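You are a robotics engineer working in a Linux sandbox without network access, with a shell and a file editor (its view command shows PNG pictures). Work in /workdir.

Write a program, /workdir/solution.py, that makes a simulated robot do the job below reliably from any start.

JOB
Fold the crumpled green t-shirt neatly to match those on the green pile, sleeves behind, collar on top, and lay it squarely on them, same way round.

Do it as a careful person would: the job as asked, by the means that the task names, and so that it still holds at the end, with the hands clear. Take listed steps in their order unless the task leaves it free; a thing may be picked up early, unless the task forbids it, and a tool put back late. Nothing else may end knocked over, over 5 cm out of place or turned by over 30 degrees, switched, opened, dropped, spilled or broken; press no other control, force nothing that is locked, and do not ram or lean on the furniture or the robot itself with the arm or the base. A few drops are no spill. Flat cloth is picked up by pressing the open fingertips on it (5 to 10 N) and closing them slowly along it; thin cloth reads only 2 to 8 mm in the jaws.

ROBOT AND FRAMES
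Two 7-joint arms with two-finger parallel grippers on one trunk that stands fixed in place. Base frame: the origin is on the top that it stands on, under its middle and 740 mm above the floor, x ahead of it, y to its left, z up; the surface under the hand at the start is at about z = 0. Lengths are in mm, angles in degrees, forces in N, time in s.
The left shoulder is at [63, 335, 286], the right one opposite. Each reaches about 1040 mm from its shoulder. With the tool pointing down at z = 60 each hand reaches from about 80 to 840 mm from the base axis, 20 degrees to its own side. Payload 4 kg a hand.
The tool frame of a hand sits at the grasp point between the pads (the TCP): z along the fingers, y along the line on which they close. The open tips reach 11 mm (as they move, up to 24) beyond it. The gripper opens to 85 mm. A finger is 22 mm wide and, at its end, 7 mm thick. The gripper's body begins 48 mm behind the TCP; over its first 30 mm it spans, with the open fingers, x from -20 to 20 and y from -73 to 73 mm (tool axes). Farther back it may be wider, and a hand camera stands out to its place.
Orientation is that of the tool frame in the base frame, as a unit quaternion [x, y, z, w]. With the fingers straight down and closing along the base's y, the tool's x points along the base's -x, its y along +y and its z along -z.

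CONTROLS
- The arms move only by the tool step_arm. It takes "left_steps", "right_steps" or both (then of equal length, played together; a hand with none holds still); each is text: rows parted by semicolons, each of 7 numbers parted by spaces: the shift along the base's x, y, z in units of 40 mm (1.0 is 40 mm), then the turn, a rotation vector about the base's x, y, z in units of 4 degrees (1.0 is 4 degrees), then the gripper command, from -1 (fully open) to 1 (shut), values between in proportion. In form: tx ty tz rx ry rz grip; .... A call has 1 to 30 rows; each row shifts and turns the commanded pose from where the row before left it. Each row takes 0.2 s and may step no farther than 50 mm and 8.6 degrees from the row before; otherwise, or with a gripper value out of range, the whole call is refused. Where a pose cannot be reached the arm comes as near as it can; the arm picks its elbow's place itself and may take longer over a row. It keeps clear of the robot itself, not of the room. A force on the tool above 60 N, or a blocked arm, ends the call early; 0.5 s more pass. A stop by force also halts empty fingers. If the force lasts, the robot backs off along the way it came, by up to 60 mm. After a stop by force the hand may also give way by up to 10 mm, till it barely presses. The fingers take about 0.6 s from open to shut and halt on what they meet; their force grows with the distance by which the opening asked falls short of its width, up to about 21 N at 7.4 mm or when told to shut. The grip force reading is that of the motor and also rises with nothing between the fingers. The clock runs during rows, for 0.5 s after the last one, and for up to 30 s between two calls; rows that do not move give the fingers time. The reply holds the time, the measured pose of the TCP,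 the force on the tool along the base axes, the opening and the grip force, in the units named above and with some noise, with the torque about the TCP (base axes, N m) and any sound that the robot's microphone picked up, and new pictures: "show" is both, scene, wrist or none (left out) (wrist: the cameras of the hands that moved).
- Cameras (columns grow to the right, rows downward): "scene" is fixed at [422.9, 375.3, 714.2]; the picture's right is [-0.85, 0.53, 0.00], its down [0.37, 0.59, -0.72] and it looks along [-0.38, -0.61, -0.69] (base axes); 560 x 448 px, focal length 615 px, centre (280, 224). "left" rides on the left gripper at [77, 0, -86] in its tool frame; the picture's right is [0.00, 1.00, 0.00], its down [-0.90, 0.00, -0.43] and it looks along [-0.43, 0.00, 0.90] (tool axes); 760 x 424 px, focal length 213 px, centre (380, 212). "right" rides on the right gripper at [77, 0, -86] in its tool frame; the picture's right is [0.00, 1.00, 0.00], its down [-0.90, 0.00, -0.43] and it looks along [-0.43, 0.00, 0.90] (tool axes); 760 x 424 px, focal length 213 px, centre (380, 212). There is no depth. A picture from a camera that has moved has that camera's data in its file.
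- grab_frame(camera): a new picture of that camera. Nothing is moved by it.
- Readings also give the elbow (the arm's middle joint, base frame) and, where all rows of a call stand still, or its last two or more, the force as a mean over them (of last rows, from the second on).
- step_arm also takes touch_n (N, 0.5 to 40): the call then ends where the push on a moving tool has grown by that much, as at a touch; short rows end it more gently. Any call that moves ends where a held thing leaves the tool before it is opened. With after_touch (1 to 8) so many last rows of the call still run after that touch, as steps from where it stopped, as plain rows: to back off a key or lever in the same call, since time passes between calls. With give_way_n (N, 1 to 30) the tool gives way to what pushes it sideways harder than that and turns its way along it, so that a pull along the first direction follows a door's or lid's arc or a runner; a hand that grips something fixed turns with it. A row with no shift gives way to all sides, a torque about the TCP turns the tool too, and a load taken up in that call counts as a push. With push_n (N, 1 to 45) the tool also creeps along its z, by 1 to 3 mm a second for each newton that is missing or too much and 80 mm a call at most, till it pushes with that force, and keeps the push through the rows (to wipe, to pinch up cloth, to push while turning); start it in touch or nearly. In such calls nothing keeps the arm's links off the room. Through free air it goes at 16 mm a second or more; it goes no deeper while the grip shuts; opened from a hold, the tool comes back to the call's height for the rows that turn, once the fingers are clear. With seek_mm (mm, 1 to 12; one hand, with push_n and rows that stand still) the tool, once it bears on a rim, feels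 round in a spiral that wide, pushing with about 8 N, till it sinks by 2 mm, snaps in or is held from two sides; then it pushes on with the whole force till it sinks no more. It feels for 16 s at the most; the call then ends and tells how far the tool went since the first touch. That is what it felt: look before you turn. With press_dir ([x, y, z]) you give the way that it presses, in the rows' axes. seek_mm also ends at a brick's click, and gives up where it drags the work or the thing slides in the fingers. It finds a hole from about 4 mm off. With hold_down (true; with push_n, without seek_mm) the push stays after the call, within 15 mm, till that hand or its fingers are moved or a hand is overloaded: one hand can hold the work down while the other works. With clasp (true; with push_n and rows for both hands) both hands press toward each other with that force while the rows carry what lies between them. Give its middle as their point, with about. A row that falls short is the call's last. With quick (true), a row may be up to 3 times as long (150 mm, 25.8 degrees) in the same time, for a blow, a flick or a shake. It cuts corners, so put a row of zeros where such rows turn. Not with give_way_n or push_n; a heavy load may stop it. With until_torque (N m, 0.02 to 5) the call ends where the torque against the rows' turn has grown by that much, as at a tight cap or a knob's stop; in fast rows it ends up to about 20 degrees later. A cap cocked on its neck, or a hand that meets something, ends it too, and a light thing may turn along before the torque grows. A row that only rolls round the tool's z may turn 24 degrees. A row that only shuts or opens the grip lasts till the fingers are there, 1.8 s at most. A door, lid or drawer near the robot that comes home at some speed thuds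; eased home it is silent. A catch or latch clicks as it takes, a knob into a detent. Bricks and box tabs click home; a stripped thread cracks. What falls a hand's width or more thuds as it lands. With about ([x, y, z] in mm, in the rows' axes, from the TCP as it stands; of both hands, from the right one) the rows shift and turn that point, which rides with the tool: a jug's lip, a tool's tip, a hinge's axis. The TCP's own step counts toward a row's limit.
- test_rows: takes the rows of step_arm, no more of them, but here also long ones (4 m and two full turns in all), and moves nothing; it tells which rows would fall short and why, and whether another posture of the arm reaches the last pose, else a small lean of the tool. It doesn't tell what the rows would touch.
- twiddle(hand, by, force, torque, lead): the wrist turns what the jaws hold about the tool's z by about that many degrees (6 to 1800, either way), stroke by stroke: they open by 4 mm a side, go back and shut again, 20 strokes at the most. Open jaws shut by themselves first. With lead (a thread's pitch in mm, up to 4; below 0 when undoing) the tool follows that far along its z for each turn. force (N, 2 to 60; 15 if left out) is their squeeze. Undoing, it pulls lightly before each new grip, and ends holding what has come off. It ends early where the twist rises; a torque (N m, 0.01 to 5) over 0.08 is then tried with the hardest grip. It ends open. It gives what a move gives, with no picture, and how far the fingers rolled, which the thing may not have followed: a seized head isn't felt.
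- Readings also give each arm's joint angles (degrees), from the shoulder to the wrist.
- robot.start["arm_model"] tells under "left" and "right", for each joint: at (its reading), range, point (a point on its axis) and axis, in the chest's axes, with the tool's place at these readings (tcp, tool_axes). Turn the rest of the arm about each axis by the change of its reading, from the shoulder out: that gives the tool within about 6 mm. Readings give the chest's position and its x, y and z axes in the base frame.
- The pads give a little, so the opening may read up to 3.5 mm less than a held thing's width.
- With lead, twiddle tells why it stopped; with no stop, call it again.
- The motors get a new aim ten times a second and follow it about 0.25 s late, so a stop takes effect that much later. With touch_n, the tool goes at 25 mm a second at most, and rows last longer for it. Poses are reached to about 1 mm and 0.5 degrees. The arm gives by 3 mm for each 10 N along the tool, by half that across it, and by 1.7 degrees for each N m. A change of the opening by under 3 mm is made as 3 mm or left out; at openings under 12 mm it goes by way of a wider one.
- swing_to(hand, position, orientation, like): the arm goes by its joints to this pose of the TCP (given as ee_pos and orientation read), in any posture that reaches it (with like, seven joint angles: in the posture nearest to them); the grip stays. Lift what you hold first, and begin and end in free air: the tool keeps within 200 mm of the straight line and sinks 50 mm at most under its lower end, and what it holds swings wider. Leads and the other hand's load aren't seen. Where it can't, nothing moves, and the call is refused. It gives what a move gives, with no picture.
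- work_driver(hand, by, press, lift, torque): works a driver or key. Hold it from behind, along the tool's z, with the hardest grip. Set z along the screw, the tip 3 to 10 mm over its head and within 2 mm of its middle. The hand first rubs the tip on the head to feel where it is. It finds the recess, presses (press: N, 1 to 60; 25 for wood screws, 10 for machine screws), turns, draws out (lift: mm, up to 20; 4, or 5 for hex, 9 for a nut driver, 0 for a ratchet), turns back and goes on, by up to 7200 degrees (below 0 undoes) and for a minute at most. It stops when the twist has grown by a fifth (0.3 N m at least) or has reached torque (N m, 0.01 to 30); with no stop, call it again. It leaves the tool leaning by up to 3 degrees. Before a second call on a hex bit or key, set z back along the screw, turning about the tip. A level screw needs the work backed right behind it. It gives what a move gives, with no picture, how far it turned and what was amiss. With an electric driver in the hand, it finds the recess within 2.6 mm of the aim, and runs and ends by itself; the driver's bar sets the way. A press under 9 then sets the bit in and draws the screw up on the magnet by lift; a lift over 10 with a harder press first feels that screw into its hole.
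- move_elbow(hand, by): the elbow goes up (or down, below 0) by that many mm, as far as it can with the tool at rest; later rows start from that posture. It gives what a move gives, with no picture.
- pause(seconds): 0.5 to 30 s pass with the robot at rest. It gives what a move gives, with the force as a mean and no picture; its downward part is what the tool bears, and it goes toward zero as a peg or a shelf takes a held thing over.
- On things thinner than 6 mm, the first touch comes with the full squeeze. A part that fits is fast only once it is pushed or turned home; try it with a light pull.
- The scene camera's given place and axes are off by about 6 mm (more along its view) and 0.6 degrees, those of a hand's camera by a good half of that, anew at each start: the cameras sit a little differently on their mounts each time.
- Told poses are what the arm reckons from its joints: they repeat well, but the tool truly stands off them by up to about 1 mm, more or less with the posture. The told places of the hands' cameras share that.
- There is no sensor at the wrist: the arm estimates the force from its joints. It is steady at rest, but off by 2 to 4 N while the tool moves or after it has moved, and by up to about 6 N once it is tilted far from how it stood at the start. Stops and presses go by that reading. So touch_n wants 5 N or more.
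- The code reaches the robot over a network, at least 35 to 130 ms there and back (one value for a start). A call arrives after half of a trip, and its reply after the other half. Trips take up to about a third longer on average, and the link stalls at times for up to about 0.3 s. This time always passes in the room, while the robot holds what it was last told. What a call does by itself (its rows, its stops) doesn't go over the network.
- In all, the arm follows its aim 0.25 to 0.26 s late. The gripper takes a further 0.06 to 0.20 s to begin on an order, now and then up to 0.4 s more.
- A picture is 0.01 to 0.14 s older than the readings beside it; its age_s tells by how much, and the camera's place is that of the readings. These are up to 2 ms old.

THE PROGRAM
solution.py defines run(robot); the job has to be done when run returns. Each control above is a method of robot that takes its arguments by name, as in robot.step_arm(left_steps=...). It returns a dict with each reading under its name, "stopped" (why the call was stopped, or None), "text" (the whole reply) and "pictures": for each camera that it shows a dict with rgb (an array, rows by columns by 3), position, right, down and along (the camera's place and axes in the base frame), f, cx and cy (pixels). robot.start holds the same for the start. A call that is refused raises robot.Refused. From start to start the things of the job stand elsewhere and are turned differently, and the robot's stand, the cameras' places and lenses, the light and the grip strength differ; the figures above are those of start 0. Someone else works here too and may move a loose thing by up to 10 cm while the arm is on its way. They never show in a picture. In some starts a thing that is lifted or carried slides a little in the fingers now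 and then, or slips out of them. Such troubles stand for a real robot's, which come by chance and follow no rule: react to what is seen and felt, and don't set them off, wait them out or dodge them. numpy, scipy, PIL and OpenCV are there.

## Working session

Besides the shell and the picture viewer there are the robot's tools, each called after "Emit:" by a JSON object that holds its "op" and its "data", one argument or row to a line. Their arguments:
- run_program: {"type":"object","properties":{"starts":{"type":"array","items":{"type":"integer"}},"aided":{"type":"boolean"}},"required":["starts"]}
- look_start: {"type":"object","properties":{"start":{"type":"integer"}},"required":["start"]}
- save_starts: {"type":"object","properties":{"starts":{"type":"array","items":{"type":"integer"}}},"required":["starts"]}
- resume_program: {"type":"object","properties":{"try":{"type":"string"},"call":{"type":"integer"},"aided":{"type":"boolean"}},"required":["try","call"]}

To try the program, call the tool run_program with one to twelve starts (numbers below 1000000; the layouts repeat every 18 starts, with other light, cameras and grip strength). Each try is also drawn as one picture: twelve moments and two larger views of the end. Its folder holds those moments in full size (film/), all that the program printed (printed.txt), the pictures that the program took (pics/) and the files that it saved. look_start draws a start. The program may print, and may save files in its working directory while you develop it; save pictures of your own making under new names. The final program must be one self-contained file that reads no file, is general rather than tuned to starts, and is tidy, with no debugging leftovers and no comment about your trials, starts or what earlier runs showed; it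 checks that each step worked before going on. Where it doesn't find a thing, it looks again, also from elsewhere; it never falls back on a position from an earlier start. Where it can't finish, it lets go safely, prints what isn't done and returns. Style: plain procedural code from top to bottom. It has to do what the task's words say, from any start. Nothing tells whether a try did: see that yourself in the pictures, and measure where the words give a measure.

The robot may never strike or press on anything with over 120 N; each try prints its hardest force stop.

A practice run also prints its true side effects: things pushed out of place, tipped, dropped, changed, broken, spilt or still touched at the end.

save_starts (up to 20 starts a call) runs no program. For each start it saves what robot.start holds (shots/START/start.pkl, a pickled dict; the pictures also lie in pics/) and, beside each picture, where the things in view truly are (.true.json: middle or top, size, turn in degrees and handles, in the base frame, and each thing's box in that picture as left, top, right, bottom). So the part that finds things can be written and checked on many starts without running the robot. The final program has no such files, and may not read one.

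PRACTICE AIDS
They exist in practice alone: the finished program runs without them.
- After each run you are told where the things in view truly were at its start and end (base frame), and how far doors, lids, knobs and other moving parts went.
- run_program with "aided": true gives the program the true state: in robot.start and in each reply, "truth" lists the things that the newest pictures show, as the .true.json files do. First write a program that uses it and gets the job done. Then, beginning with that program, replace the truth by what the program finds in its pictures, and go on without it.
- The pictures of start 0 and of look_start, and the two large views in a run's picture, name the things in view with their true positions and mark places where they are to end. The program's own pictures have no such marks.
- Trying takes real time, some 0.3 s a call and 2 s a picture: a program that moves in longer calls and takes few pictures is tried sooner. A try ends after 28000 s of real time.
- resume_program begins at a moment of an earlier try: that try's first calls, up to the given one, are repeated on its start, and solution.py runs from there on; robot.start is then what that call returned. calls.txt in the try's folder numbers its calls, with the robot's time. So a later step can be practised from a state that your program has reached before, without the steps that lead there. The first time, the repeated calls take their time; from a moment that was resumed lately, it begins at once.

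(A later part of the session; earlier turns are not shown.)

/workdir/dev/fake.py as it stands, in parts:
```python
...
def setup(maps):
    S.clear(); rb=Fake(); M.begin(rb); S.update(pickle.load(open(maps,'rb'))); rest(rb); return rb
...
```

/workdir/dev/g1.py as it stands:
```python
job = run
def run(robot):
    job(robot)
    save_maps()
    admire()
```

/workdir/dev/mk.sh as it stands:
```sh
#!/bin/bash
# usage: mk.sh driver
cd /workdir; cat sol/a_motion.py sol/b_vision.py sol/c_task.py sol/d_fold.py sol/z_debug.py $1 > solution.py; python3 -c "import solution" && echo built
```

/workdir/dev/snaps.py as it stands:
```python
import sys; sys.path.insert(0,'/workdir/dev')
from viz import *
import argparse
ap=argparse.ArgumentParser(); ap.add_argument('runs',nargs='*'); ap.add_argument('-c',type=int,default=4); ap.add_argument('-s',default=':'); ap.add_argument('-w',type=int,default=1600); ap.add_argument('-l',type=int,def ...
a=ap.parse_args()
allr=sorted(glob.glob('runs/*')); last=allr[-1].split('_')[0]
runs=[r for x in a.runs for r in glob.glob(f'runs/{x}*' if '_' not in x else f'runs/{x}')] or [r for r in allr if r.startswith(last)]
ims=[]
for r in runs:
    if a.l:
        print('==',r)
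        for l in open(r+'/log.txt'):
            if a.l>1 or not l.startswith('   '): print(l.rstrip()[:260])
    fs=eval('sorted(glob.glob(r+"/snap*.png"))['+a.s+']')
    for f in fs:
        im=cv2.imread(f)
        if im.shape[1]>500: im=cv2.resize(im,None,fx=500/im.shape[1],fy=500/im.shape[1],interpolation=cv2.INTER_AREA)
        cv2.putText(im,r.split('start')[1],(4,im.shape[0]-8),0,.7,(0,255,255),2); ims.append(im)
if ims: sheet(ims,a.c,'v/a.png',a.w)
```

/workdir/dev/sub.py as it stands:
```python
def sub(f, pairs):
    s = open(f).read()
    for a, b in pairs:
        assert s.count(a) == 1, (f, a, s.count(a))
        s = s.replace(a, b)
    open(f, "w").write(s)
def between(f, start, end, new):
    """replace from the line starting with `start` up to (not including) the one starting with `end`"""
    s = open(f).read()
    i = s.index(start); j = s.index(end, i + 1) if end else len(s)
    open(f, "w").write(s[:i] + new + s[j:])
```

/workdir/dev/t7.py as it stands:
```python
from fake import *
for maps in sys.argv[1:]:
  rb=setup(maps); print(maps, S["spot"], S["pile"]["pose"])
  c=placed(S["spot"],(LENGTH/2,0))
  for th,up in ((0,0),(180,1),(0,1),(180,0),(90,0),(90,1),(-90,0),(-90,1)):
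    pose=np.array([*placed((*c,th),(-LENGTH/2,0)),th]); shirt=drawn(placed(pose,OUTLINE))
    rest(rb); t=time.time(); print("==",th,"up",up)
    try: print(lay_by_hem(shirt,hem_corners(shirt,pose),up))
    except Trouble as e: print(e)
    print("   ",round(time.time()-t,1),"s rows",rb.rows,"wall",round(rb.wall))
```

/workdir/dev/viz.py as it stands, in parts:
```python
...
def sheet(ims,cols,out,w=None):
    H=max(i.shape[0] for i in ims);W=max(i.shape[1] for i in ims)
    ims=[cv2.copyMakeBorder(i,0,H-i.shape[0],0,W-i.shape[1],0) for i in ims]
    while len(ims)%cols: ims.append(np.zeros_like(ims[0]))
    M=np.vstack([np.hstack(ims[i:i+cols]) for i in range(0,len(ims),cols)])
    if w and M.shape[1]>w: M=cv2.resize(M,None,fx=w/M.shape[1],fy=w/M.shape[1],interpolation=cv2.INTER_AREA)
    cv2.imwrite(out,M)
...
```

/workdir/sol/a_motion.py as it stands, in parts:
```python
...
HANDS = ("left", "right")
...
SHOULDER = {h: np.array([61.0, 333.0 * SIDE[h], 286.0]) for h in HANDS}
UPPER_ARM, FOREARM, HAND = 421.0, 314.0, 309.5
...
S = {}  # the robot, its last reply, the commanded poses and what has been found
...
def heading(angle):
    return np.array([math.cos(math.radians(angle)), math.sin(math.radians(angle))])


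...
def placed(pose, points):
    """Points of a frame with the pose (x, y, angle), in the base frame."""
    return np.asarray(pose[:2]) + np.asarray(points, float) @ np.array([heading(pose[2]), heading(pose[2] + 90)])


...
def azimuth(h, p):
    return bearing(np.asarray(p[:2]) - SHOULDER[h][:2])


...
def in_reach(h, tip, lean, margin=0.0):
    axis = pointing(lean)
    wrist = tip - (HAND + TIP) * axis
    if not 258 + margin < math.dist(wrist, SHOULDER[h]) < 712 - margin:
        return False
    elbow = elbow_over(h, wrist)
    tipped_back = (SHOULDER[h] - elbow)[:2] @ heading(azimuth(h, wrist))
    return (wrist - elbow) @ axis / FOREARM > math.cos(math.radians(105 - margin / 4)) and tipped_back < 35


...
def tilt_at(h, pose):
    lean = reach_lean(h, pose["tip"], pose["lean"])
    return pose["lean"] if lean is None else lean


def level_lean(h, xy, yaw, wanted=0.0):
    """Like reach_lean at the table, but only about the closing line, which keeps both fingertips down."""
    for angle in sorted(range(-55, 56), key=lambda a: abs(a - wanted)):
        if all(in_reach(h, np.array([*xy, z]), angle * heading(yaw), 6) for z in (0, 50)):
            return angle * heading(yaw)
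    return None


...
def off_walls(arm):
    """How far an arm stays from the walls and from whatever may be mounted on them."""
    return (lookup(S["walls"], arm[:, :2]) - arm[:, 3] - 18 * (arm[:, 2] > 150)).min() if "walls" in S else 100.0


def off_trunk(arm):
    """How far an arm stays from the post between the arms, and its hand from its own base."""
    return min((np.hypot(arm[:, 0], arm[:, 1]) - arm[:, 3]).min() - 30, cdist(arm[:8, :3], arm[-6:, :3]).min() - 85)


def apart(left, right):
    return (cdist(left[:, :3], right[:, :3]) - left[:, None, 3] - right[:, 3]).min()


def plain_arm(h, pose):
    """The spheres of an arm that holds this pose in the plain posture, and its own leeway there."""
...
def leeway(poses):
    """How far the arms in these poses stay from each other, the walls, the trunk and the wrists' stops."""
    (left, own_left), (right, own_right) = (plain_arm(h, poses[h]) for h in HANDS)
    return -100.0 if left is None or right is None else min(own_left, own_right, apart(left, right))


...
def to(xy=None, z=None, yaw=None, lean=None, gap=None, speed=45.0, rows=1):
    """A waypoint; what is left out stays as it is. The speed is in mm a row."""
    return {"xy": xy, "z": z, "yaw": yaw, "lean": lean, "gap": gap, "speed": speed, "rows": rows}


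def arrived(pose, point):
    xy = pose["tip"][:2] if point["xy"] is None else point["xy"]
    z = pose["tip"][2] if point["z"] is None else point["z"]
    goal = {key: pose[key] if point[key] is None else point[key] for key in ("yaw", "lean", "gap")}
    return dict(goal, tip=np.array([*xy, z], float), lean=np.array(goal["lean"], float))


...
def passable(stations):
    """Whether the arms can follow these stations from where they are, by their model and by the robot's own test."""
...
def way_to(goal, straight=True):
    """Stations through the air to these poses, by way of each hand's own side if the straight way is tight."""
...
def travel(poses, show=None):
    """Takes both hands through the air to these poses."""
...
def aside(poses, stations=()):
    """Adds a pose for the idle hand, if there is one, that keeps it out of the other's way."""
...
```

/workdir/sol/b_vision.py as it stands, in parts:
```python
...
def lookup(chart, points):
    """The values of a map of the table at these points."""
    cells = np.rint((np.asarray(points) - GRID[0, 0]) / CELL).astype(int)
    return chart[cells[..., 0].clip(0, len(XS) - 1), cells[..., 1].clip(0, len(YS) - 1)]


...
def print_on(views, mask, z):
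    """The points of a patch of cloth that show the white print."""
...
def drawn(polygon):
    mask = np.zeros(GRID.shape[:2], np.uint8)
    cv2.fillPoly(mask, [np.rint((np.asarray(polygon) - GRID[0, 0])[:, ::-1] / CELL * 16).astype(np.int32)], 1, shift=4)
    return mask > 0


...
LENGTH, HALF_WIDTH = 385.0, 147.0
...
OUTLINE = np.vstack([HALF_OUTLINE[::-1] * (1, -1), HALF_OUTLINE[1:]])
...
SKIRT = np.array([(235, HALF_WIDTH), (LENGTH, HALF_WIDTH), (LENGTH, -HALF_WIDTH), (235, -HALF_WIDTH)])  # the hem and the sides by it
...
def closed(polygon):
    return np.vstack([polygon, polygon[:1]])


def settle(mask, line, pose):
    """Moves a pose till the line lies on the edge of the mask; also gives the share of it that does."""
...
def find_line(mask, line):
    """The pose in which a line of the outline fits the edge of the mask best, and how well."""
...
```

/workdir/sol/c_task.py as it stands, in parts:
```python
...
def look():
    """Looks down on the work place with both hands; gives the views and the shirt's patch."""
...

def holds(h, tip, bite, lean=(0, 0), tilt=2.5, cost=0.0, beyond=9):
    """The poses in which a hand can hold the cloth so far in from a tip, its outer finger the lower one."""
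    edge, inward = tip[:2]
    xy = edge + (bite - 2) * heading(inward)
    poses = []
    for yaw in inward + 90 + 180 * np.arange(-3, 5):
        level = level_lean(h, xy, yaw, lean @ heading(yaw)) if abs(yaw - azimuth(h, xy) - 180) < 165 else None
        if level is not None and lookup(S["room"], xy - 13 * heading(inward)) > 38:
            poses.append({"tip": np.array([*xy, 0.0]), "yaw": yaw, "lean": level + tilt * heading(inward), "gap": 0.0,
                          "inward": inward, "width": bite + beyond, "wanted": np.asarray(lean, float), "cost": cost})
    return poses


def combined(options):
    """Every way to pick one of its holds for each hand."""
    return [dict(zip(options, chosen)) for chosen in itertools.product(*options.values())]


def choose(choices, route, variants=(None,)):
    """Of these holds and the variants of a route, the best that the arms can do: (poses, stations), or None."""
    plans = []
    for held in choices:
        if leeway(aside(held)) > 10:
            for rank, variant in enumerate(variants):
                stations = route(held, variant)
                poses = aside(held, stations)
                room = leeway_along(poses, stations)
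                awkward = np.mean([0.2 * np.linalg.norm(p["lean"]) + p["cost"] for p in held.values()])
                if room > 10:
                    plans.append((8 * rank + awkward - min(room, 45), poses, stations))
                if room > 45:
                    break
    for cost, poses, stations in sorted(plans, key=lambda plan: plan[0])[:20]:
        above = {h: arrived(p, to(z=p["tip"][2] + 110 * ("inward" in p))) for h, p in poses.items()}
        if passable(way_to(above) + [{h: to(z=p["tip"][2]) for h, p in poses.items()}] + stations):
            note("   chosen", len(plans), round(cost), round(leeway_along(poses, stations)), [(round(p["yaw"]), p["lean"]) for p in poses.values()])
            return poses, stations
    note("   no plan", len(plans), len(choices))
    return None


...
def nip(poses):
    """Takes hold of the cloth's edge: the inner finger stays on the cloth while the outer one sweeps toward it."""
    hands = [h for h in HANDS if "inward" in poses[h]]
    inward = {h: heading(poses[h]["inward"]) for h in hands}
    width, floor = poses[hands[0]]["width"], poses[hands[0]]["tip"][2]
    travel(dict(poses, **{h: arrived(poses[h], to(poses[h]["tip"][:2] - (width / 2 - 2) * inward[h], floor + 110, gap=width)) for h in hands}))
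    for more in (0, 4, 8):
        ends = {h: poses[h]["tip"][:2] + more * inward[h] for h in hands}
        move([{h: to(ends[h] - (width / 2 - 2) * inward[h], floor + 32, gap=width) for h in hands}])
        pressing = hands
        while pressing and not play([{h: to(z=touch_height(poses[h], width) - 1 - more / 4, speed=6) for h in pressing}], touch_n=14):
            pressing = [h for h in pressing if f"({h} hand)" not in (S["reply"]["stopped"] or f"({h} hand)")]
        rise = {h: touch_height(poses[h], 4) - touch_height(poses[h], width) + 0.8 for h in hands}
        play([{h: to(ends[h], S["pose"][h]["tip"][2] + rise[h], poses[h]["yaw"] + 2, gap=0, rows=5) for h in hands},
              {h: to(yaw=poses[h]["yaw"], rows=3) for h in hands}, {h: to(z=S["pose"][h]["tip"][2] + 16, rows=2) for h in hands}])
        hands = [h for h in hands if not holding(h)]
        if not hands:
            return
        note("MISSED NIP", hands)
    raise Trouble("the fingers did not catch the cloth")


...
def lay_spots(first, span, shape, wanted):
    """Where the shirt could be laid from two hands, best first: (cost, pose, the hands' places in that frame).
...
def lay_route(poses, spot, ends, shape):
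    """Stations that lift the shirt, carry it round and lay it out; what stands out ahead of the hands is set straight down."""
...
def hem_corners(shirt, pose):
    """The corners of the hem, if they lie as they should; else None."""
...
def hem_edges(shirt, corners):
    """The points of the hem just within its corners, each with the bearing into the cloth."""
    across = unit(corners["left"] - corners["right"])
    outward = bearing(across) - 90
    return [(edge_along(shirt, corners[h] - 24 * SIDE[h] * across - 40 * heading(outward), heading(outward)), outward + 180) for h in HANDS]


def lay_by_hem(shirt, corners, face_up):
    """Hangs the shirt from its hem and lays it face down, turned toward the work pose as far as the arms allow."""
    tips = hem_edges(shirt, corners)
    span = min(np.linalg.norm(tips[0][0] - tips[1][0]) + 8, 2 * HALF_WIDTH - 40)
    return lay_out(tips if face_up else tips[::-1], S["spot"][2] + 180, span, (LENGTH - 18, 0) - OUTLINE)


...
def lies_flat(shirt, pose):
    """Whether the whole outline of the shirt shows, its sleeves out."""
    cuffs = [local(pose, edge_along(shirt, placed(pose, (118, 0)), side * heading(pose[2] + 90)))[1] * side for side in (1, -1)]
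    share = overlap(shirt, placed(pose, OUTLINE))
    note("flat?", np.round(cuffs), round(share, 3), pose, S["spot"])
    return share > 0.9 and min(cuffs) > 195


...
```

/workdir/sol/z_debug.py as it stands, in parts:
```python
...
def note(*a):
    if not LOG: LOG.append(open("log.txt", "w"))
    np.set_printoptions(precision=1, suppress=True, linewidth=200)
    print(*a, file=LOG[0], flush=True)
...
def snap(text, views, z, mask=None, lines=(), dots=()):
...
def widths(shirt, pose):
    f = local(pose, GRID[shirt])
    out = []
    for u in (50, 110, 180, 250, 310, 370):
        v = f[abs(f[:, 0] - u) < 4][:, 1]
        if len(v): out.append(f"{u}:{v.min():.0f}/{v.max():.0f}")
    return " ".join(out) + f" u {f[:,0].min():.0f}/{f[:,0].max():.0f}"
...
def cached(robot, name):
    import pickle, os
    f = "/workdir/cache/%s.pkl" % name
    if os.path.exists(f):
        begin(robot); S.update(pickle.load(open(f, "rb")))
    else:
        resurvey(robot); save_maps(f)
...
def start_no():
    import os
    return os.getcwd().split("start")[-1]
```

```bash
cd /workdir; cat >> dev/fake.py <<'EOF'
def explain(poses,stations):
    for st in [{}]+stations:
        poses={h:arrived(poses[h],st[h]) if h in st else poses[h] for h in HANDS}
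        out=[];arms=[]
        for h in HANDS:
            p=poses[h]; arm,own=plain_arm(h,p); arms.append(arm)
            out.append(f"{h[0]} {p['tip']} y{p['yaw']:.0f} l{tilt_at(h,p)} "+("UNREACH" if arm is None else f"wall {off_walls(arm):.0f} trunk {off_trunk(arm):.0f} tw {2*(170-abs(p['yaw']-azimuth(h,p['tip'])-180)):.0f}"))
        print("    "," | ".join(out),"| apart",None if any(a is None for a in arms) else round(apart(*arms)))
EOF
cat > dev/t8.py <<'EOF'
from fake import *
rb=setup('../cache/0.pkl')
pose=S["spot"]; shirt=drawn(placed(pose,OUTLINE))
tips=hem_edges(shirt,hem_corners(shirt,pose))
shape=(LENGTH-18,0)-OUTLINE
cost,spot,ends=lay_spots("right",254,shape,180)[0]
for held in combined({"left":holds("left",tips[0],22),"right":holds("right",tips[1],22)})[1:3]:
    print(); explain(held,lay_route(held,spot,ends,shape))
EOF
cd dev; python3 t8.py
```

```text
     l [595.  64.   0.] y90 l[-2.  0.] wall 25 trunk 250 tw 213 | r [ 595. -182.    0.] y270 l[-2.  0.] wall 25 trunk 261 tw 192 | apart 42
     l [595.  64. 482.] y90 l[17. -9.] wall 55 trunk 248 tw 213 | r [ 595. -182.  482.] y270 l[13.  4.] wall 49 trunk 260 tw 192 | apart 67
     l [466.  65. 482.] y90 l[ 8. -6.] wall 167 trunk 235 tw 227 | r [ 466. -184.  482.] y270 l[8. 3.] wall 167 trunk 257 tw 200 | apart 62
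     l [337.  66. 482.] y90 l[ 4. -4.] wall 289 trunk 205 tw 248 | r [ 337. -185.  482.] y270 l[5. 3.] wall 288 trunk 246 tw 216 | apart 62
     l [208.  67. 482.] y90 l[ 3. -5.] wall 415 trunk 123 tw 282 | r [ 208. -187.  482.] y270 l[0. 0.] UNREACH | apart None
     l [208.  67. 482.] y90 l[ 3. -5.] wall 415 trunk 123 tw 282 | r [ 208. -187.  482.] y270 l[0. 0.] UNREACH | apart None
     l [208.  67. 402.] y90 l[0. 0.] wall 411 trunk 129 tw 282 | r [ 208. -187.  402.] y270 l[0. 0.] UNREACH | apart None
     l [402.  67. 204.] y90 l[0. 0.] wall 217 trunk 223 tw 236 | r [ 402. -187.  204.] y270 l[0. 0.] wall 217 trunk 253 tw 206 | apart 50
     l [576.  67.  40.] y90 l[0. 0.] wall 54 trunk 247 tw 215 | r [ 576. -187.   40.] y270 l[0. 0.] wall 54 trunk 261 tw 192 | apart 50
     l [596.  67.  23.] y90 l[0. 0.] wall 39 trunk 249 tw 213 | r [ 596. -187.   23.] y270 l[0. 0.] wall 39 trunk 261 tw 191 | apart 50
     l [596.  67.  10.] y90 l[0. 0.] wall 39 trunk 249 tw 213 | r [ 596. -187.   10.] y270 l[0. 0.] wall 39 trunk 261 tw 191 | apart 50
     l [596.  70.  10.] y90 l[0. 0.] wall 39 trunk 250 tw 212 | r [ 596. -190.   10.] y270 l[0. 0.] wall 39 trunk 262 tw 190 | apart 56
     l [596.  85.  12.] y90 l[0. 0.] wall 39 trunk 252 tw 210 | r [ 596. -205.   12.] y270 l[0. 0.] wall 39 trunk 262 tw 187 | apart 86
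     l [596.  85.  50.] y90 l[0. 0.] wall 34 trunk 252 tw 210 | r [ 596. -205.   50.] y270 l[0. 0.] wall 34 trunk 262 tw 187 | apart 86
     l [596.  85.  95.] y90 l[0. 0.] wall 23 trunk 251 tw 210 | r [ 596. -205.   95.] y270 l[0. 0.] wall 23 trunk 262 tw 187 | apart 86

     l [595.  64.   0.] y270 l[-2.  0.] wall 25 trunk 250 tw 107 | r [ 595. -182.    0.] y90 l[-2.  0.] wall 25 trunk 261 tw 128 | apart 158
     l [595.  64. 482.] y270 l[17. -9.] wall 55 trunk 248 tw 107 | r [ 595. -182.  482.] y90 l[13.  4.] wall 49 trunk 260 tw 128 | apart 187
     l [466.  65. 482.] y265 l[ 8. -6.] wall 167 trunk 235 tw 104 | r [ 466. -184.  482.] y90 l[8. 3.] wall 167 trunk 257 tw 120 | apart 180
     l [337.  66. 482.] y259 l[ 4. -4.] wall 286 trunk 205 tw 93 | r [ 337. -185.  482.] y90 l[5. 3.] wall 288 trunk 246 tw 104 | apart 180
     l [208.  67. 482.] y254 l[ 3. -5.] wall 406 trunk 134 tw 70 | r [ 208. -187.  482.] y90 l[0. 0.] UNREACH | apart None
     l [208.  67. 482.] y254 l[ 3. -5.] wall 406 trunk 134 tw 70 | r [ 208. -187.  482.] y90 l[0. 0.] UNREACH | apart None
     l [208.  67. 402.] y254 l[0. 0.] wall 400 trunk 135 tw 70 | r [ 208. -187.  402.] y90 l[0. 0.] UNREACH | apart None
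     l [402.  67. 204.] y270 l[0. 0.] wall 217 trunk 223 tw 84 | r [ 402. -187.  204.] y90 l[0. 0.] wall 217 trunk 248 tw 114 | apart 166
     l [576.  67.  40.] y270 l[0. 0.] wall 54 trunk 247 tw 105 | r [ 576. -187.   40.] y90 l[0. 0.] wall 54 trunk 261 tw 128 | apart 166
     l [596.  67.  23.] y270 l[0. 0.] wall 39 trunk 249 tw 107 | r [ 596. -187.   23.] y90 l[0. 0.] wall 39 trunk 261 tw 129 | apart 166
     l [596.  67.  10.] y270 l[0. 0.] wall 39 trunk 249 tw 107 | r [ 596. -187.   10.] y90 l[0. 0.] wall 39 trunk 261 tw 129 | apart 166
     l [596.  70.  10.] y270 l[0. 0.] wall 39 trunk 250 tw 108 | r [ 596. -190.   10.] y90 l[0. 0.] wall 39 trunk 262 tw 130 | apart 172
     l [596.  85.  12.] y270 l[0. 0.] wall 39 trunk 252 tw 110 | r [ 596. -205.   12.] y90 l[0. 0.] wall 39 trunk 262 tw 133 | apart 202
     l [596.  85.  50.] y270 l[0. 0.] wall 34 trunk 252 tw 110 | r [ 596. -205.   50.] y90 l[0. 0.] wall 34 trunk 262 tw 133 | apart 202
     l [596.  85.  95.] y270 l[0. 0.] wall 23 trunk 251 tw 110 | r [ 596. -205.   95.] y90 l[0. 0.] wall 23 trunk 262 tw 133 | apart 202
```

```bash
cd /workdir; ls runs/041_start0/film | head -20; python3 -c "
import cv2,glob
fs=sorted(glob.glob('runs/042_start12/film/*')); print(len(fs), cv2.imread(fs[0]).shape)
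im=cv2.imread('runs/042_start12/film.png'); print(im.shape)
cv2.imwrite('v/b.png',cv2.resize(im,None,fx=1400/im.shape[1],fy=1400/im.shape[1],interpolation=cv2.INTER_AREA))"
```

```text
00_243s.png
01_256s.png
02_272s.png
03_272s.png
04_288s.png
05_295s.png
06_303s.png
07_308s.png
08_311s.png
09_311s.png
10_318s.png
11_318s.png
12 (400, 640, 3)
(1000, 1280, 3)
```

View /workdir/v/b.png

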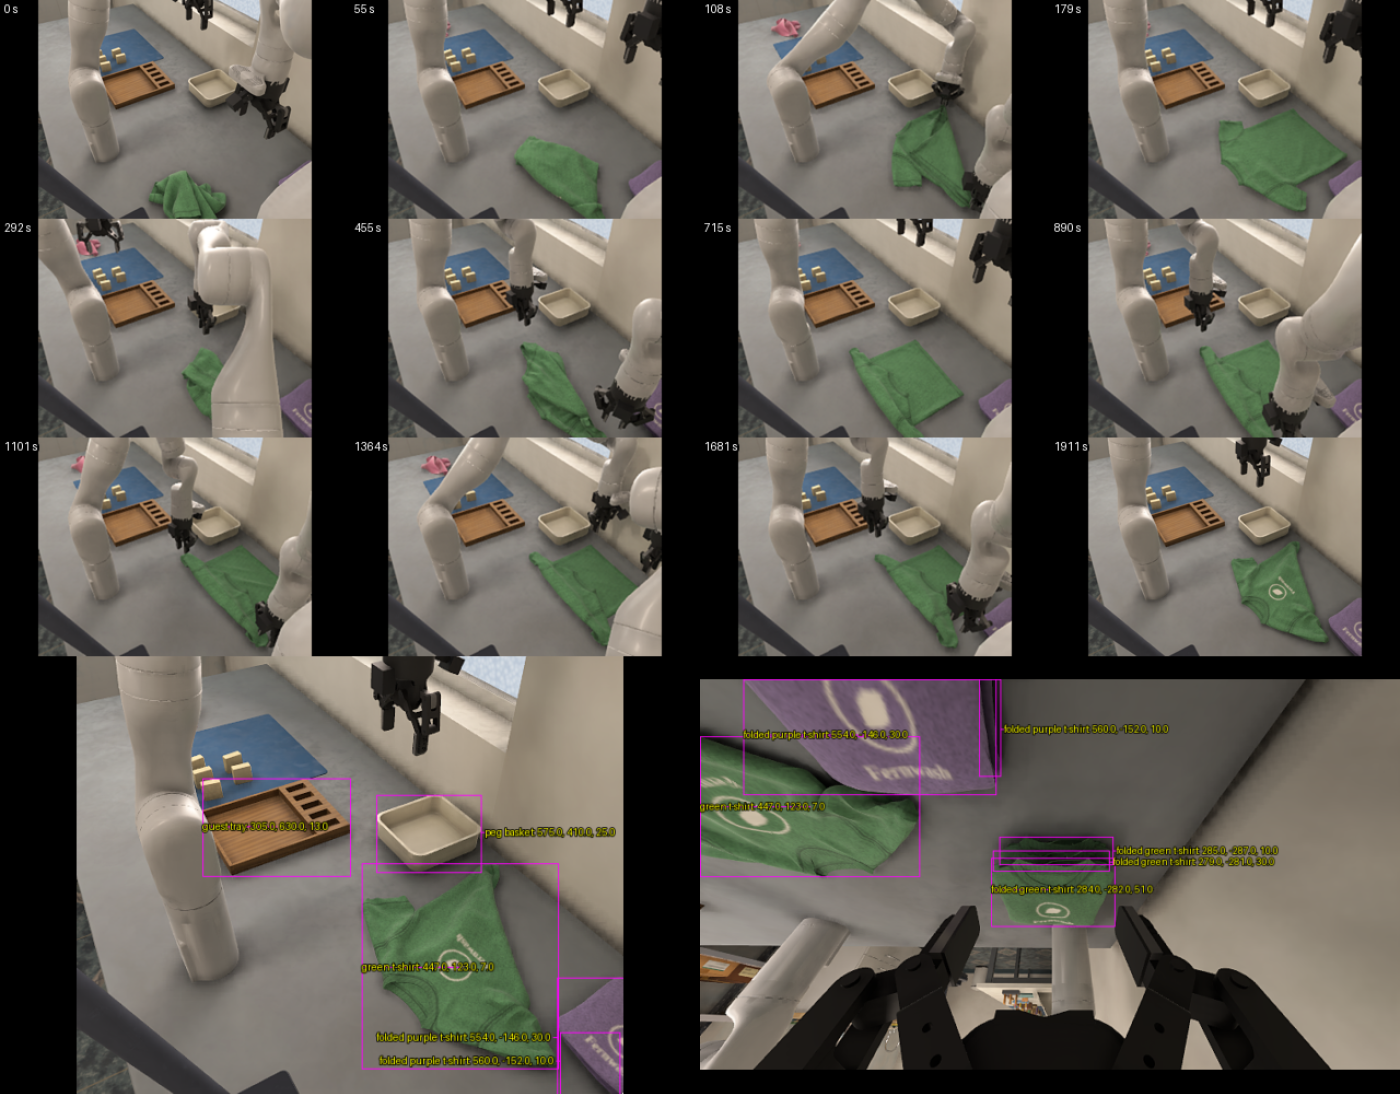

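```bash
cd /workdir; python3 - <<'EOF'
import sys; sys.path.insert(0,'dev')
from sub import *
sub("sol/a_motion.py", [('''    tipped_back = (SHOULDER[h] - elbow)[:2] @ heading(azimuth(h, wrist))
    return (wrist - elbow) @ axis / FOREARM > math.cos(math.radians(105 - margin / 4)) and tipped_back < 35
''','''    bend = math.degrees(math.acos((wrist - elbow) @ axis / (FOREARM + 1e-6)))
    return bend < 105 - margin / 4 and ("walls" not in S or lookup(S["walls"], elbow[:2]) > 105)
''')])
EOF
dev/mk.sh dev/g1.py; cd dev; python3 t7.py ../cache/0.pkl 2>&1 | grep -v "no plan 0 4" | cut -c1-170; python3 - <<'EOF'
from fake import *
setup('../cache/0.pkl')
print([(x,lookup(S["walls"],(x,-333))) for x in (-50,20,61,100,200)])
EOF
```

```text
built
../cache/0.pkl [228. -60.   0.] [ 284. -486. -178.]
== 0 up 0
   chosen 4 -24 25 [(90, array([-2.,  0.])), (90, array([-2.,  0.]))]
   chosen 4 -22 23 [(90, array([-2.,  0.])), (90, array([-2.,  0.]))]
   lay_out right [596. -60. 180.] 3 True
lay_out right [596. -60. 180.] 3 span 254 254 [2.5, 2.5]
True
    0.9 s rows 82 wall 7
== 180 up 1
   chosen 4 -44 82 [(90, array([2., 0.])), (90, array([ 2., -6.]))]
   chosen 4 -22 23 [(90, array([2., 0.])), (90, array([ 2., -6.]))]
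   lay_out right [596. -60. 180.] 3 True
lay_out right [596. -60. 180.] 3 span 254 254 [2.5, 2.5]
True
    0.9 s rows 76 wall 25
== 0 up 1
   chosen 4 -24 25 [(90, array([-2.,  0.])), (90, array([-2.,  0.]))]
   chosen 2 -24 25 [(90, array([-2.,  0.])), (90, array([-2.,  0.]))]
   lay_out left [ 460.  108. -105.] 34 True
lay_out left [ 460.  108. -105.] 34 span 254 254 [2.5, 2.5]
True
    0.9 s rows 87 wall 7
== 180 up 0
   chosen 4 -44 82 [(90, array([2., 0.])), (90, array([ 2., -6.]))]
   chosen 2 -25 26 [(90, array([2., 0.])), (90, array([ 2., -6.]))]
   lay_out left [ 460.  108. -105.] 34 True
lay_out left [ 460.  108. -105.] 34 span 254 254 [2.5, 2.5]
True
    0.9 s rows 88 wall 37
== 90 up 0
   no plan 0 0
   no plan 0 0
False
    0.0 s rows 0 wall 999
== 90 up 1
   no plan 0 0
   no plan 0 0
False
    0.0 s rows 0 wall 999
== -90 up 0
   no plan 0 0
   no plan 0 0
False
    0.0 s rows 0 wall 999
== -90 up 1
   no plan 0 0
   no plan 0 0
False
    0.0 s rows 0 wall 999
[(-50, np.float64(361.0)), (20, np.float64(361.0)), (61, np.float64(361.0)), (100, np.float64(361.0)), (200, np.float64(361.0))]
```

```bash
cd /workdir; python3 - <<'EOF'
import sys; sys.path.insert(0,'dev')
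from sub import *
between("sol/c_task.py", "def holds(", "def combined(", '''def holds(h, tip, bite, lean=(0, 0), tilt=2.5, cost=0.0, beyond=9):
    """The poses in which a hand can hold the cloth so far in from a tip, its outer finger the lower one."""
    edge, inward = tip[:2]
    xy = edge + (bite - 2) * heading(inward)
    room = lookup(S["room"], placed((*xy, inward), [(-43, 0), (-13, 0), (17, 0)])).min()
    poses = []
    for yaw in inward + 90 + 180 * np.arange(-3, 5):
        level = level_lean(h, xy, yaw, lean @ heading(yaw)) if abs(yaw - azimuth(h, xy) - 180) < 165 else None
        if level is not None and room > 10:
            poses.append({"tip": np.array([*xy, 0.0]), "yaw": yaw, "lean": level + tilt * heading(inward), "gap": 0.0, "inward": inward,
                          "width": bite + beyond, "wanted": np.asarray(lean, float), "cost": cost + max(0, 25 - room)})
    return poses


def opened(pose, height):
    """The pose of a hand that stands open over its hold, at this height; an idle hand's stays as it is."""
    if "inward" not in pose:
        return pose
    return arrived(pose, to(pose["tip"][:2] - (pose["width"] / 2 - 2) * heading(pose["inward"]), pose["tip"][2] + height, gap=pose["width"]))


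''')
sub("sol/c_task.py", [
('        if leeway(aside(held)) > 10:\n', '        if leeway({h: opened(p, 60) for h, p in aside(held).items()}) > 5:\n'),
('''        above = {h: arrived(p, to(z=p["tip"][2] + 110 * ("inward" in p))) for h, p in poses.items()}
        if passable(way_to(above) + [{h: to(z=p["tip"][2]) for h, p in poses.items()}] + stations):
''','''        above = way_to({h: opened(p, 100) for h, p in poses.items()})
        if passable(above + [{h: to(p["tip"][:2], p["tip"][2]) for h, p in poses.items()}] + stations):
'''),
('''    travel(dict(poses, **{h: arrived(poses[h], to(poses[h]["tip"][:2] - (width / 2 - 2) * inward[h], floor + 110, gap=width)) for h in hands}))
''','''    travel({h: opened(p, 100) for h, p in poses.items()})
'''),
])
EOF
cat > dev/h1.py <<'EOF'
def show(text):
    views, shirt = look()
    pose, fit = find_line(shirt, SKIRT)
    whole = settle(shirt, closed(OUTLINE), pose)[0]
    up = len(print_on(views, shirt, 4)) > 25
    lies_flat(shirt, whole); note(text, "skirt", round(fit, 2), pose, "up", up, widths(shirt, whole))
    snap(text, views, 4, None, [placed(whole, closed(OUTLINE))])
    return shirt, pose, up
def run(robot):
    cached(robot, start_no())
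    shirt, pose, up = show("before")
    try:
        for a in (0, 1, 0, 0):
            lay_by_hem(shirt, hem_corners(shirt, pose), up or a)
            shirt, pose, up = show(str(a))
    except Trouble as e:
        note("TROUBLE", e)
EOF
dev/mk.sh dev/h1.py; cd dev; python3 t7.py ../cache/0.pkl 2>&1 | grep -v "no plan 0 4" | grep -v chosen | cut -c1-170
```

```text
built
../cache/0.pkl [228. -60.   0.] [ 284. -486. -178.]
== 0 up 0
   lay_out right [596. -60. 180.] 3 True
lay_out right [596. -60. 180.] 3 span 254 254 [2.5, 2.5]
True
    1.0 s rows 82 wall 7
== 180 up 1
   lay_out right [596. -60. 180.] 3 True
lay_out right [596. -60. 180.] 3 span 254 254 [2.5, 2.5]
True
    0.9 s rows 76 wall 25
== 0 up 1
   lay_out left [ 460.  108. -105.] 34 True
lay_out left [ 460.  108. -105.] 34 span 254 254 [2.5, 2.5]
True
    1.0 s rows 87 wall 7
== 180 up 0
   lay_out left [ 460.  108. -105.] 34 True
lay_out left [ 460.  108. -105.] 34 span 254 254 [2.5, 2.5]
True
    1.0 s rows 88 wall 37
== 90 up 0
   no plan 0 0
   no plan 0 0
False
    0.0 s rows 0 wall 999
== 90 up 1
   no plan 0 0
   no plan 0 0
False
    0.0 s rows 0 wall 999
== -90 up 0
   no plan 0 0
   no plan 0 0
False
    0.0 s rows 0 wall 999
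== -90 up 1
   no plan 0 0
   no plan 0 0
False
    0.0 s rows 0 wall 999
```

Emit:
{"op": "resume_program", "data": {
  "try": "027_start0",
  "call": 60,
  "aided": true
}}

```text
start 0: the program ran to its end; ended at 221 s after 16 calls; force stops 0; side effects: none; picture: runs/044_start0/film.png
truly, at the start (base frame, mm): green t-shirt middle [295.0, -144.0, 22.0], its own corners (two of the hem, then the upper outer ends) [[233.0, -182.0, 17.0], [240.0, -151.0, 2.0], [294.0, -173.0, 1.0], [255.0, -35.0, 1.0]], the middle of its top edge [331.0, -133.0, 4.0], 23% lying open; folded green t-shirt middle [284.0, -482.0, 51.0], turned -90.0 degrees; folded green t-shirt middle [279.0, -481.0, 30.0], turned -89.0 degrees; folded green t-shirt middle [285.0, -487.0, 10.0], turned -91.0 degrees; folded purple t-shirt middle [554.0, -346.0, 30.0], turned -89.0 degrees; folded purple t-shirt middle [560.0, -352.0, 10.0], turned -91.0 degrees; peg basket middle [575.0, 210.0, 25.0], turned -90.0 degrees
truly, at the end (base frame, mm): green t-shirt middle [408.0, -62.0, 4.0], its own corners (two of the hem, then the upper outer ends) [[602.0, 85.0, 5.0], [614.0, -196.0, 12.0], [339.0, -237.0, 1.0], [306.0, 104.0, 1.0]], the middle of its top edge [231.0, -67.0, 2.0], 94% lying open; folded purple t-shirt middle [554.0, -346.0, 30.0], turned -89.0 degrees
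```

```bash
cd /workdir; python3 dev/snaps.py -l 1 -c 3 -w 1500
```

```text
== runs/044_start0
flat? [223. 218.] 0.953 [223.  -52.3  -0.6] [228. -60.   0.]
before skirt 1.0 [225.  -64.3   0.7] up False 50:-139/153 110:-221/229 180:-144/140 250:-143/139 310:-145/138 370:-150/138 u 4/389
lay_out right [596. -60. 180.] 0 span 243 243 [1.6, 2.4]
flat? [184. 181.] 0.927 [226.  -70.4   2.6] [228. -60.   0.]
0 skirt 1.0 [228.3 -74.    3. ] up False 50:-148/150 110:-185/186 180:-144/143 250:-143/139 310:-144/141 370:-145/144 u 4/389
flat? [186. 180.] 0.927 [225.9 -71.4   2.7] [228. -60.   0.]
1 skirt 1.0 [227.7 -74.6   3. ] up False 50:-145/151 110:-182/187 180:-143/143 250:-143/140 310:-144/141 370:-144/142 u 4/388
flat? [185. 180.] 0.928 [225.7 -70.9   2.7] [228. -60.   0.]
0 skirt 1.0 [227.5 -74.    3. ] up False 50:-148/151 110:-184/186 180:-144/143 250:-143/139 310:-144/141 370:-145/142 u 4/388
flat? [186. 180.] 0.926 [226.  -71.5   2.7] [228. -60.   0.]
0 skirt 1.0 [227.8 -74.9   3.1] up False 50:-147/151 110:-184/187 180:-143/143 250:-143/140 310:-144/141 370:-144/142 u 4/388
```

View /workdir/v/a.png

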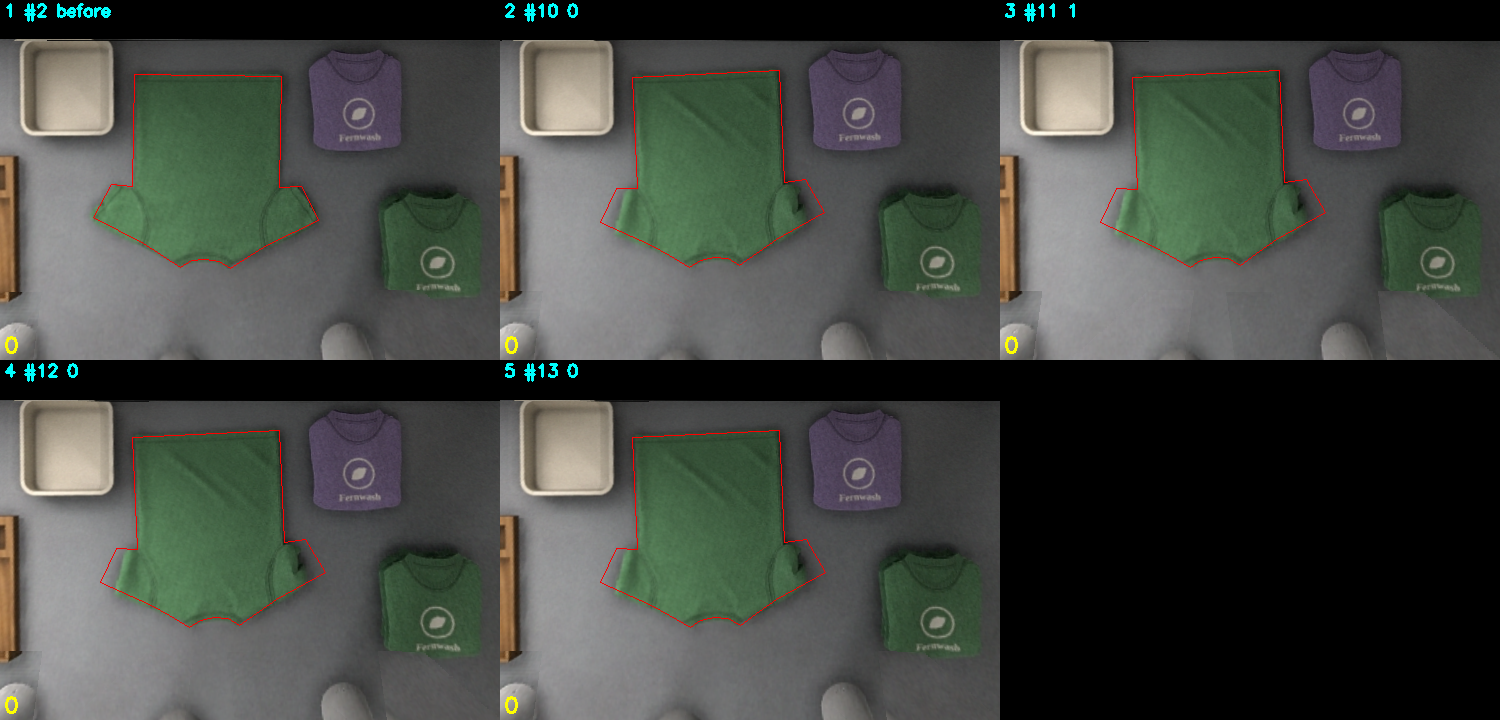

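```bash
cd /workdir; ls runs/044_start0/film; cut -c1-250 runs/044_start0/log.txt | head -50; python3 -c "
import cv2,glob,sys
sys.path.insert(0,'dev')
from viz import sheet
fs=sorted(glob.glob('runs/044_start0/film/*'))
sheet([cv2.imread(f) for f in fs[1:10]],3,'v/b.png',1920)"
```

```text
00_178s.png
01_178s.png
02_188s.png
03_188s.png
04_198s.png
05_198s.png
06_208s.png
07_208s.png
08_219s.png
09_219s.png
10_221s.png
11_221s.png
   #1 [5s t=183.1] l [423.  91. 401.] y180 l[-0.  0.] g85.2 F[-1.  1.  2.] e -83 j 67 22 55 65 -18 101 -17 | r [ 423. -210.  400.] y180 l[ 0. -0.] g85.2 F[-0. -0.  0.] e -9 j 28 9 13 75 -2 96 -16 |
   truth [[607, 82, 4], [606, -204, 9], [312, -271, 5], [315, 171, 10]] neck [230.0, -50.0, 2.0] open 0.98 top 16.0
   #2 [6s t=186.4] l [423.  91. 401.] y180 l[-0.  0.] g85.2 F[-0.  0. -2.] e 1 j 34 17 1 64 0 99 -33 | r [ 423. -210.  400.] y180 l[ 0. -0.] g85.2 F[-0.  0.  0.] e -9 j 28 9 13 75 -2 96 -16 |
flat? [223. 218.] 0.953 [223.  -52.3  -0.6] [228. -60.   0.]
before skirt 1.0 [225.  -64.3   0.7] up False 50:-139/153 110:-221/229 180:-144/140 250:-143/139 310:-145/138 370:-150/138 u 4/389
   chosen 4 -28 29 [(90, array([-2.5, -0. ])), (90, array([-2.5, -0. ]))]
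   chosen 4 -22 23 [(90, array([-2.5, -0. ])), (90, array([-2.5, -0. ]))]
   lay_out right [596. -60. 180.] 0 True
   #3 [11s t=191.5] l [605.  56. 102.] y90 l[-3.  0.] g31.2 F[ 0. -0.  1.] e 44 j 19 53 -16 59 12 72 57 | r [ 605. -179.  101.] y90 l[-3.  0.] g31.6 F[-1.  0.  1.] e -74 j 29 47 29 73 -23 68 -89 |
   #4 [11s t=192.5] l [604.  56.  33.] y90 l[-3.  0.] g31.2 F[-3. -1. -0.] e 45 j 19 57 -15 63 13 64 56 | r [ 605. -178.   34.] y90 l[-3.  0.] g31.6 F[0. 1. 1.] e -75 j 29 52 27 76 -25 60 -87 |
   #5 [17s t=195.2] l [605.  56.   1.] y90 l[-3.  0.] g31.6 F[0. 0. 2.] e 46 j 20 60 -15 64 13 60 56 | r [ 604. -178.    1.] y90 l[-3.  0.] g31.6 F[1. 2. 3.] e -76 j 28 55 26 77 -26 56 -86 |
   #6 [27s t=197.8] l [591.  55.  15.] y90 l[-2.  0.] g1.6 F[-2.  1.  0.] e 47 j 20 57 -15 67 13 60 55 | r [ 590. -179.   17.] y90 l[-3.  0.] g2.4 F[-0.  0.  1.] e -76 j 29 52 26 80 -26 56 -86 |
lay_out right [596. -60. 180.] 0 span 243 243 [1.6, 2.4]
   #7 [52s t=205.0] l [329.  61. 278.] y90 l[-0.  0.] g1.6 F[ 0.  0. -0.] e 30 j 27 12 -22 94 5 74 40 | r [ 329. -182.  279.] y91 l[-0.  0.] g2.4 F[-2.  2.  1.] e 1 j 50 0 22 107 0 73 -118 |
   #8 [64s t=208.4] l [595.  61.   9.] y90 l[-0.  0.] g1.6 F[-2.  1.  0.] e 48 j 20 56 -14 70 15 56 54 | r [ 596. -181.   10.] y90 l[-0.  0.] g2.4 F[-1.  2.  4.] e -64 j 27 51 22 82 -22 51 -88 |
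   #9 [73s t=211.7] l [596.  79.  95.] y90 l[-0.  0.] g29.6 F[-0.  1. -0.] e 48 j 17 49 -16 68 14 65 56 | r [ 596. -200.   95.] y90 l[-0.  0.] g30.4 F[-1.  1.  1.] e -63 j 27 44 24 80 -19 60 -89 |
   #10 [76s t=214.8] l [422.  90. 400.] y180 l[ 0. -0.] g85.2 F[-1. -1.  1.] e 4 j 33 17 0 64 0 98 -33 | r [ 423. -212.  400.] y180 l[-0. -0.] g85.2 F[ 1.  2. -1.] e -4 j 24 9 8 74 -1 96 -17 |
   truth [[602, 85, 5], [614, -196, 12], [339, -237, 1], [306, 104, 1]] neck [231.0, -67.0, 2.0] open 0.94 top 36.0
flat? [184. 181.] 0.927 [226.  -70.4   2.6] [228. -60.   0.]
0 skirt 1.0 [228.3 -74.    3. ] up False 50:-148/150 110:-185/186 180:-144/143 250:-143/139 310:-144/141 370:-145/144 u 4/389
   no plan 0 4
   #11 [79s t=217.5] l [422.  89. 400.] y180 l[-0.  0.] g85.2 F[-1. -1.  1.] e 4 j 33 17 0 64 0 99 -33 | r [ 423. -211.  400.] y180 l[-0. -0.] g85.2 F[-2.  1. -0.] e -4 j 24 10 8 74 -1 96 -17 |
   truth [[602, 85, 5], [614, -196, 12], [339, -237, 1], [306, 104, 1]] neck [231.0, -67.0, 2.0] open 0.94 top 36.0
flat? [186. 180.] 0.927 [225.9 -71.4   2.7] [228. -60.   0.]
1 skirt 1.0 [227.7 -74.6   3. ] up False 50:-145/151 110:-182/187 180:-143/143 250:-143/140 310:-144/141 370:-144/142 u 4/388
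   no plan 0 4
   #12 [82s t=219.4] l [423.  89. 400.] y180 l[-0.  0.] g85.2 F[-1. -1.  1.] e 4 j 33 17 0 64 0 99 -33 | r [ 423. -211.  400.] y180 l[-0. -0.] g85.2 F[-1.  1. -0.] e -4 j 24 10 8 74 -1 96 -17 |
   truth [[602, 85, 5], [614, -196, 12], [339, -237, 1], [306, 104, 1]] neck [231.0, -67.0, 2.0] open 0.94 top 36.0
flat? [185. 180.] 0.928 [225.7 -70.9   2.7] [228. -60.   0.]
0 skirt 1.0 [227.5 -74.    3. ] up False 50:-148/151 110:-184/186 180:-144/143 250:-143/139 310:-144/141 370:-145/142 u 4/388
   no plan 0 4
   #13 [84s t=221.4] l [423.  89. 400.] y180 l[-0.  0.] g85.2 F[-1. -1.  1.] e 4 j 33 17 0 64 0 99 -33 | r [ 423. -211.  400.] y180 l[-0. -0.] g85.2 F[-2.  1. -0.] e -4 j 24 10 8 74 -1 96 -17 |
   truth [[602, 85, 5], [614, -196, 12], [339, -237, 1], [306, 104, 1]] neck [231.0, -67.0, 2.0] open 0.94 top 36.0
flat? [186. 180.] 0.926 [226.  -71.5   2.7] [228. -60.   0.]
0 skirt 1.0 [227.8 -74.9   3.1] up False 50:-147/151 110:-184/187 180:-143/143 250:-143/140 310:-144/141 370:-144/142 u 4/388
```

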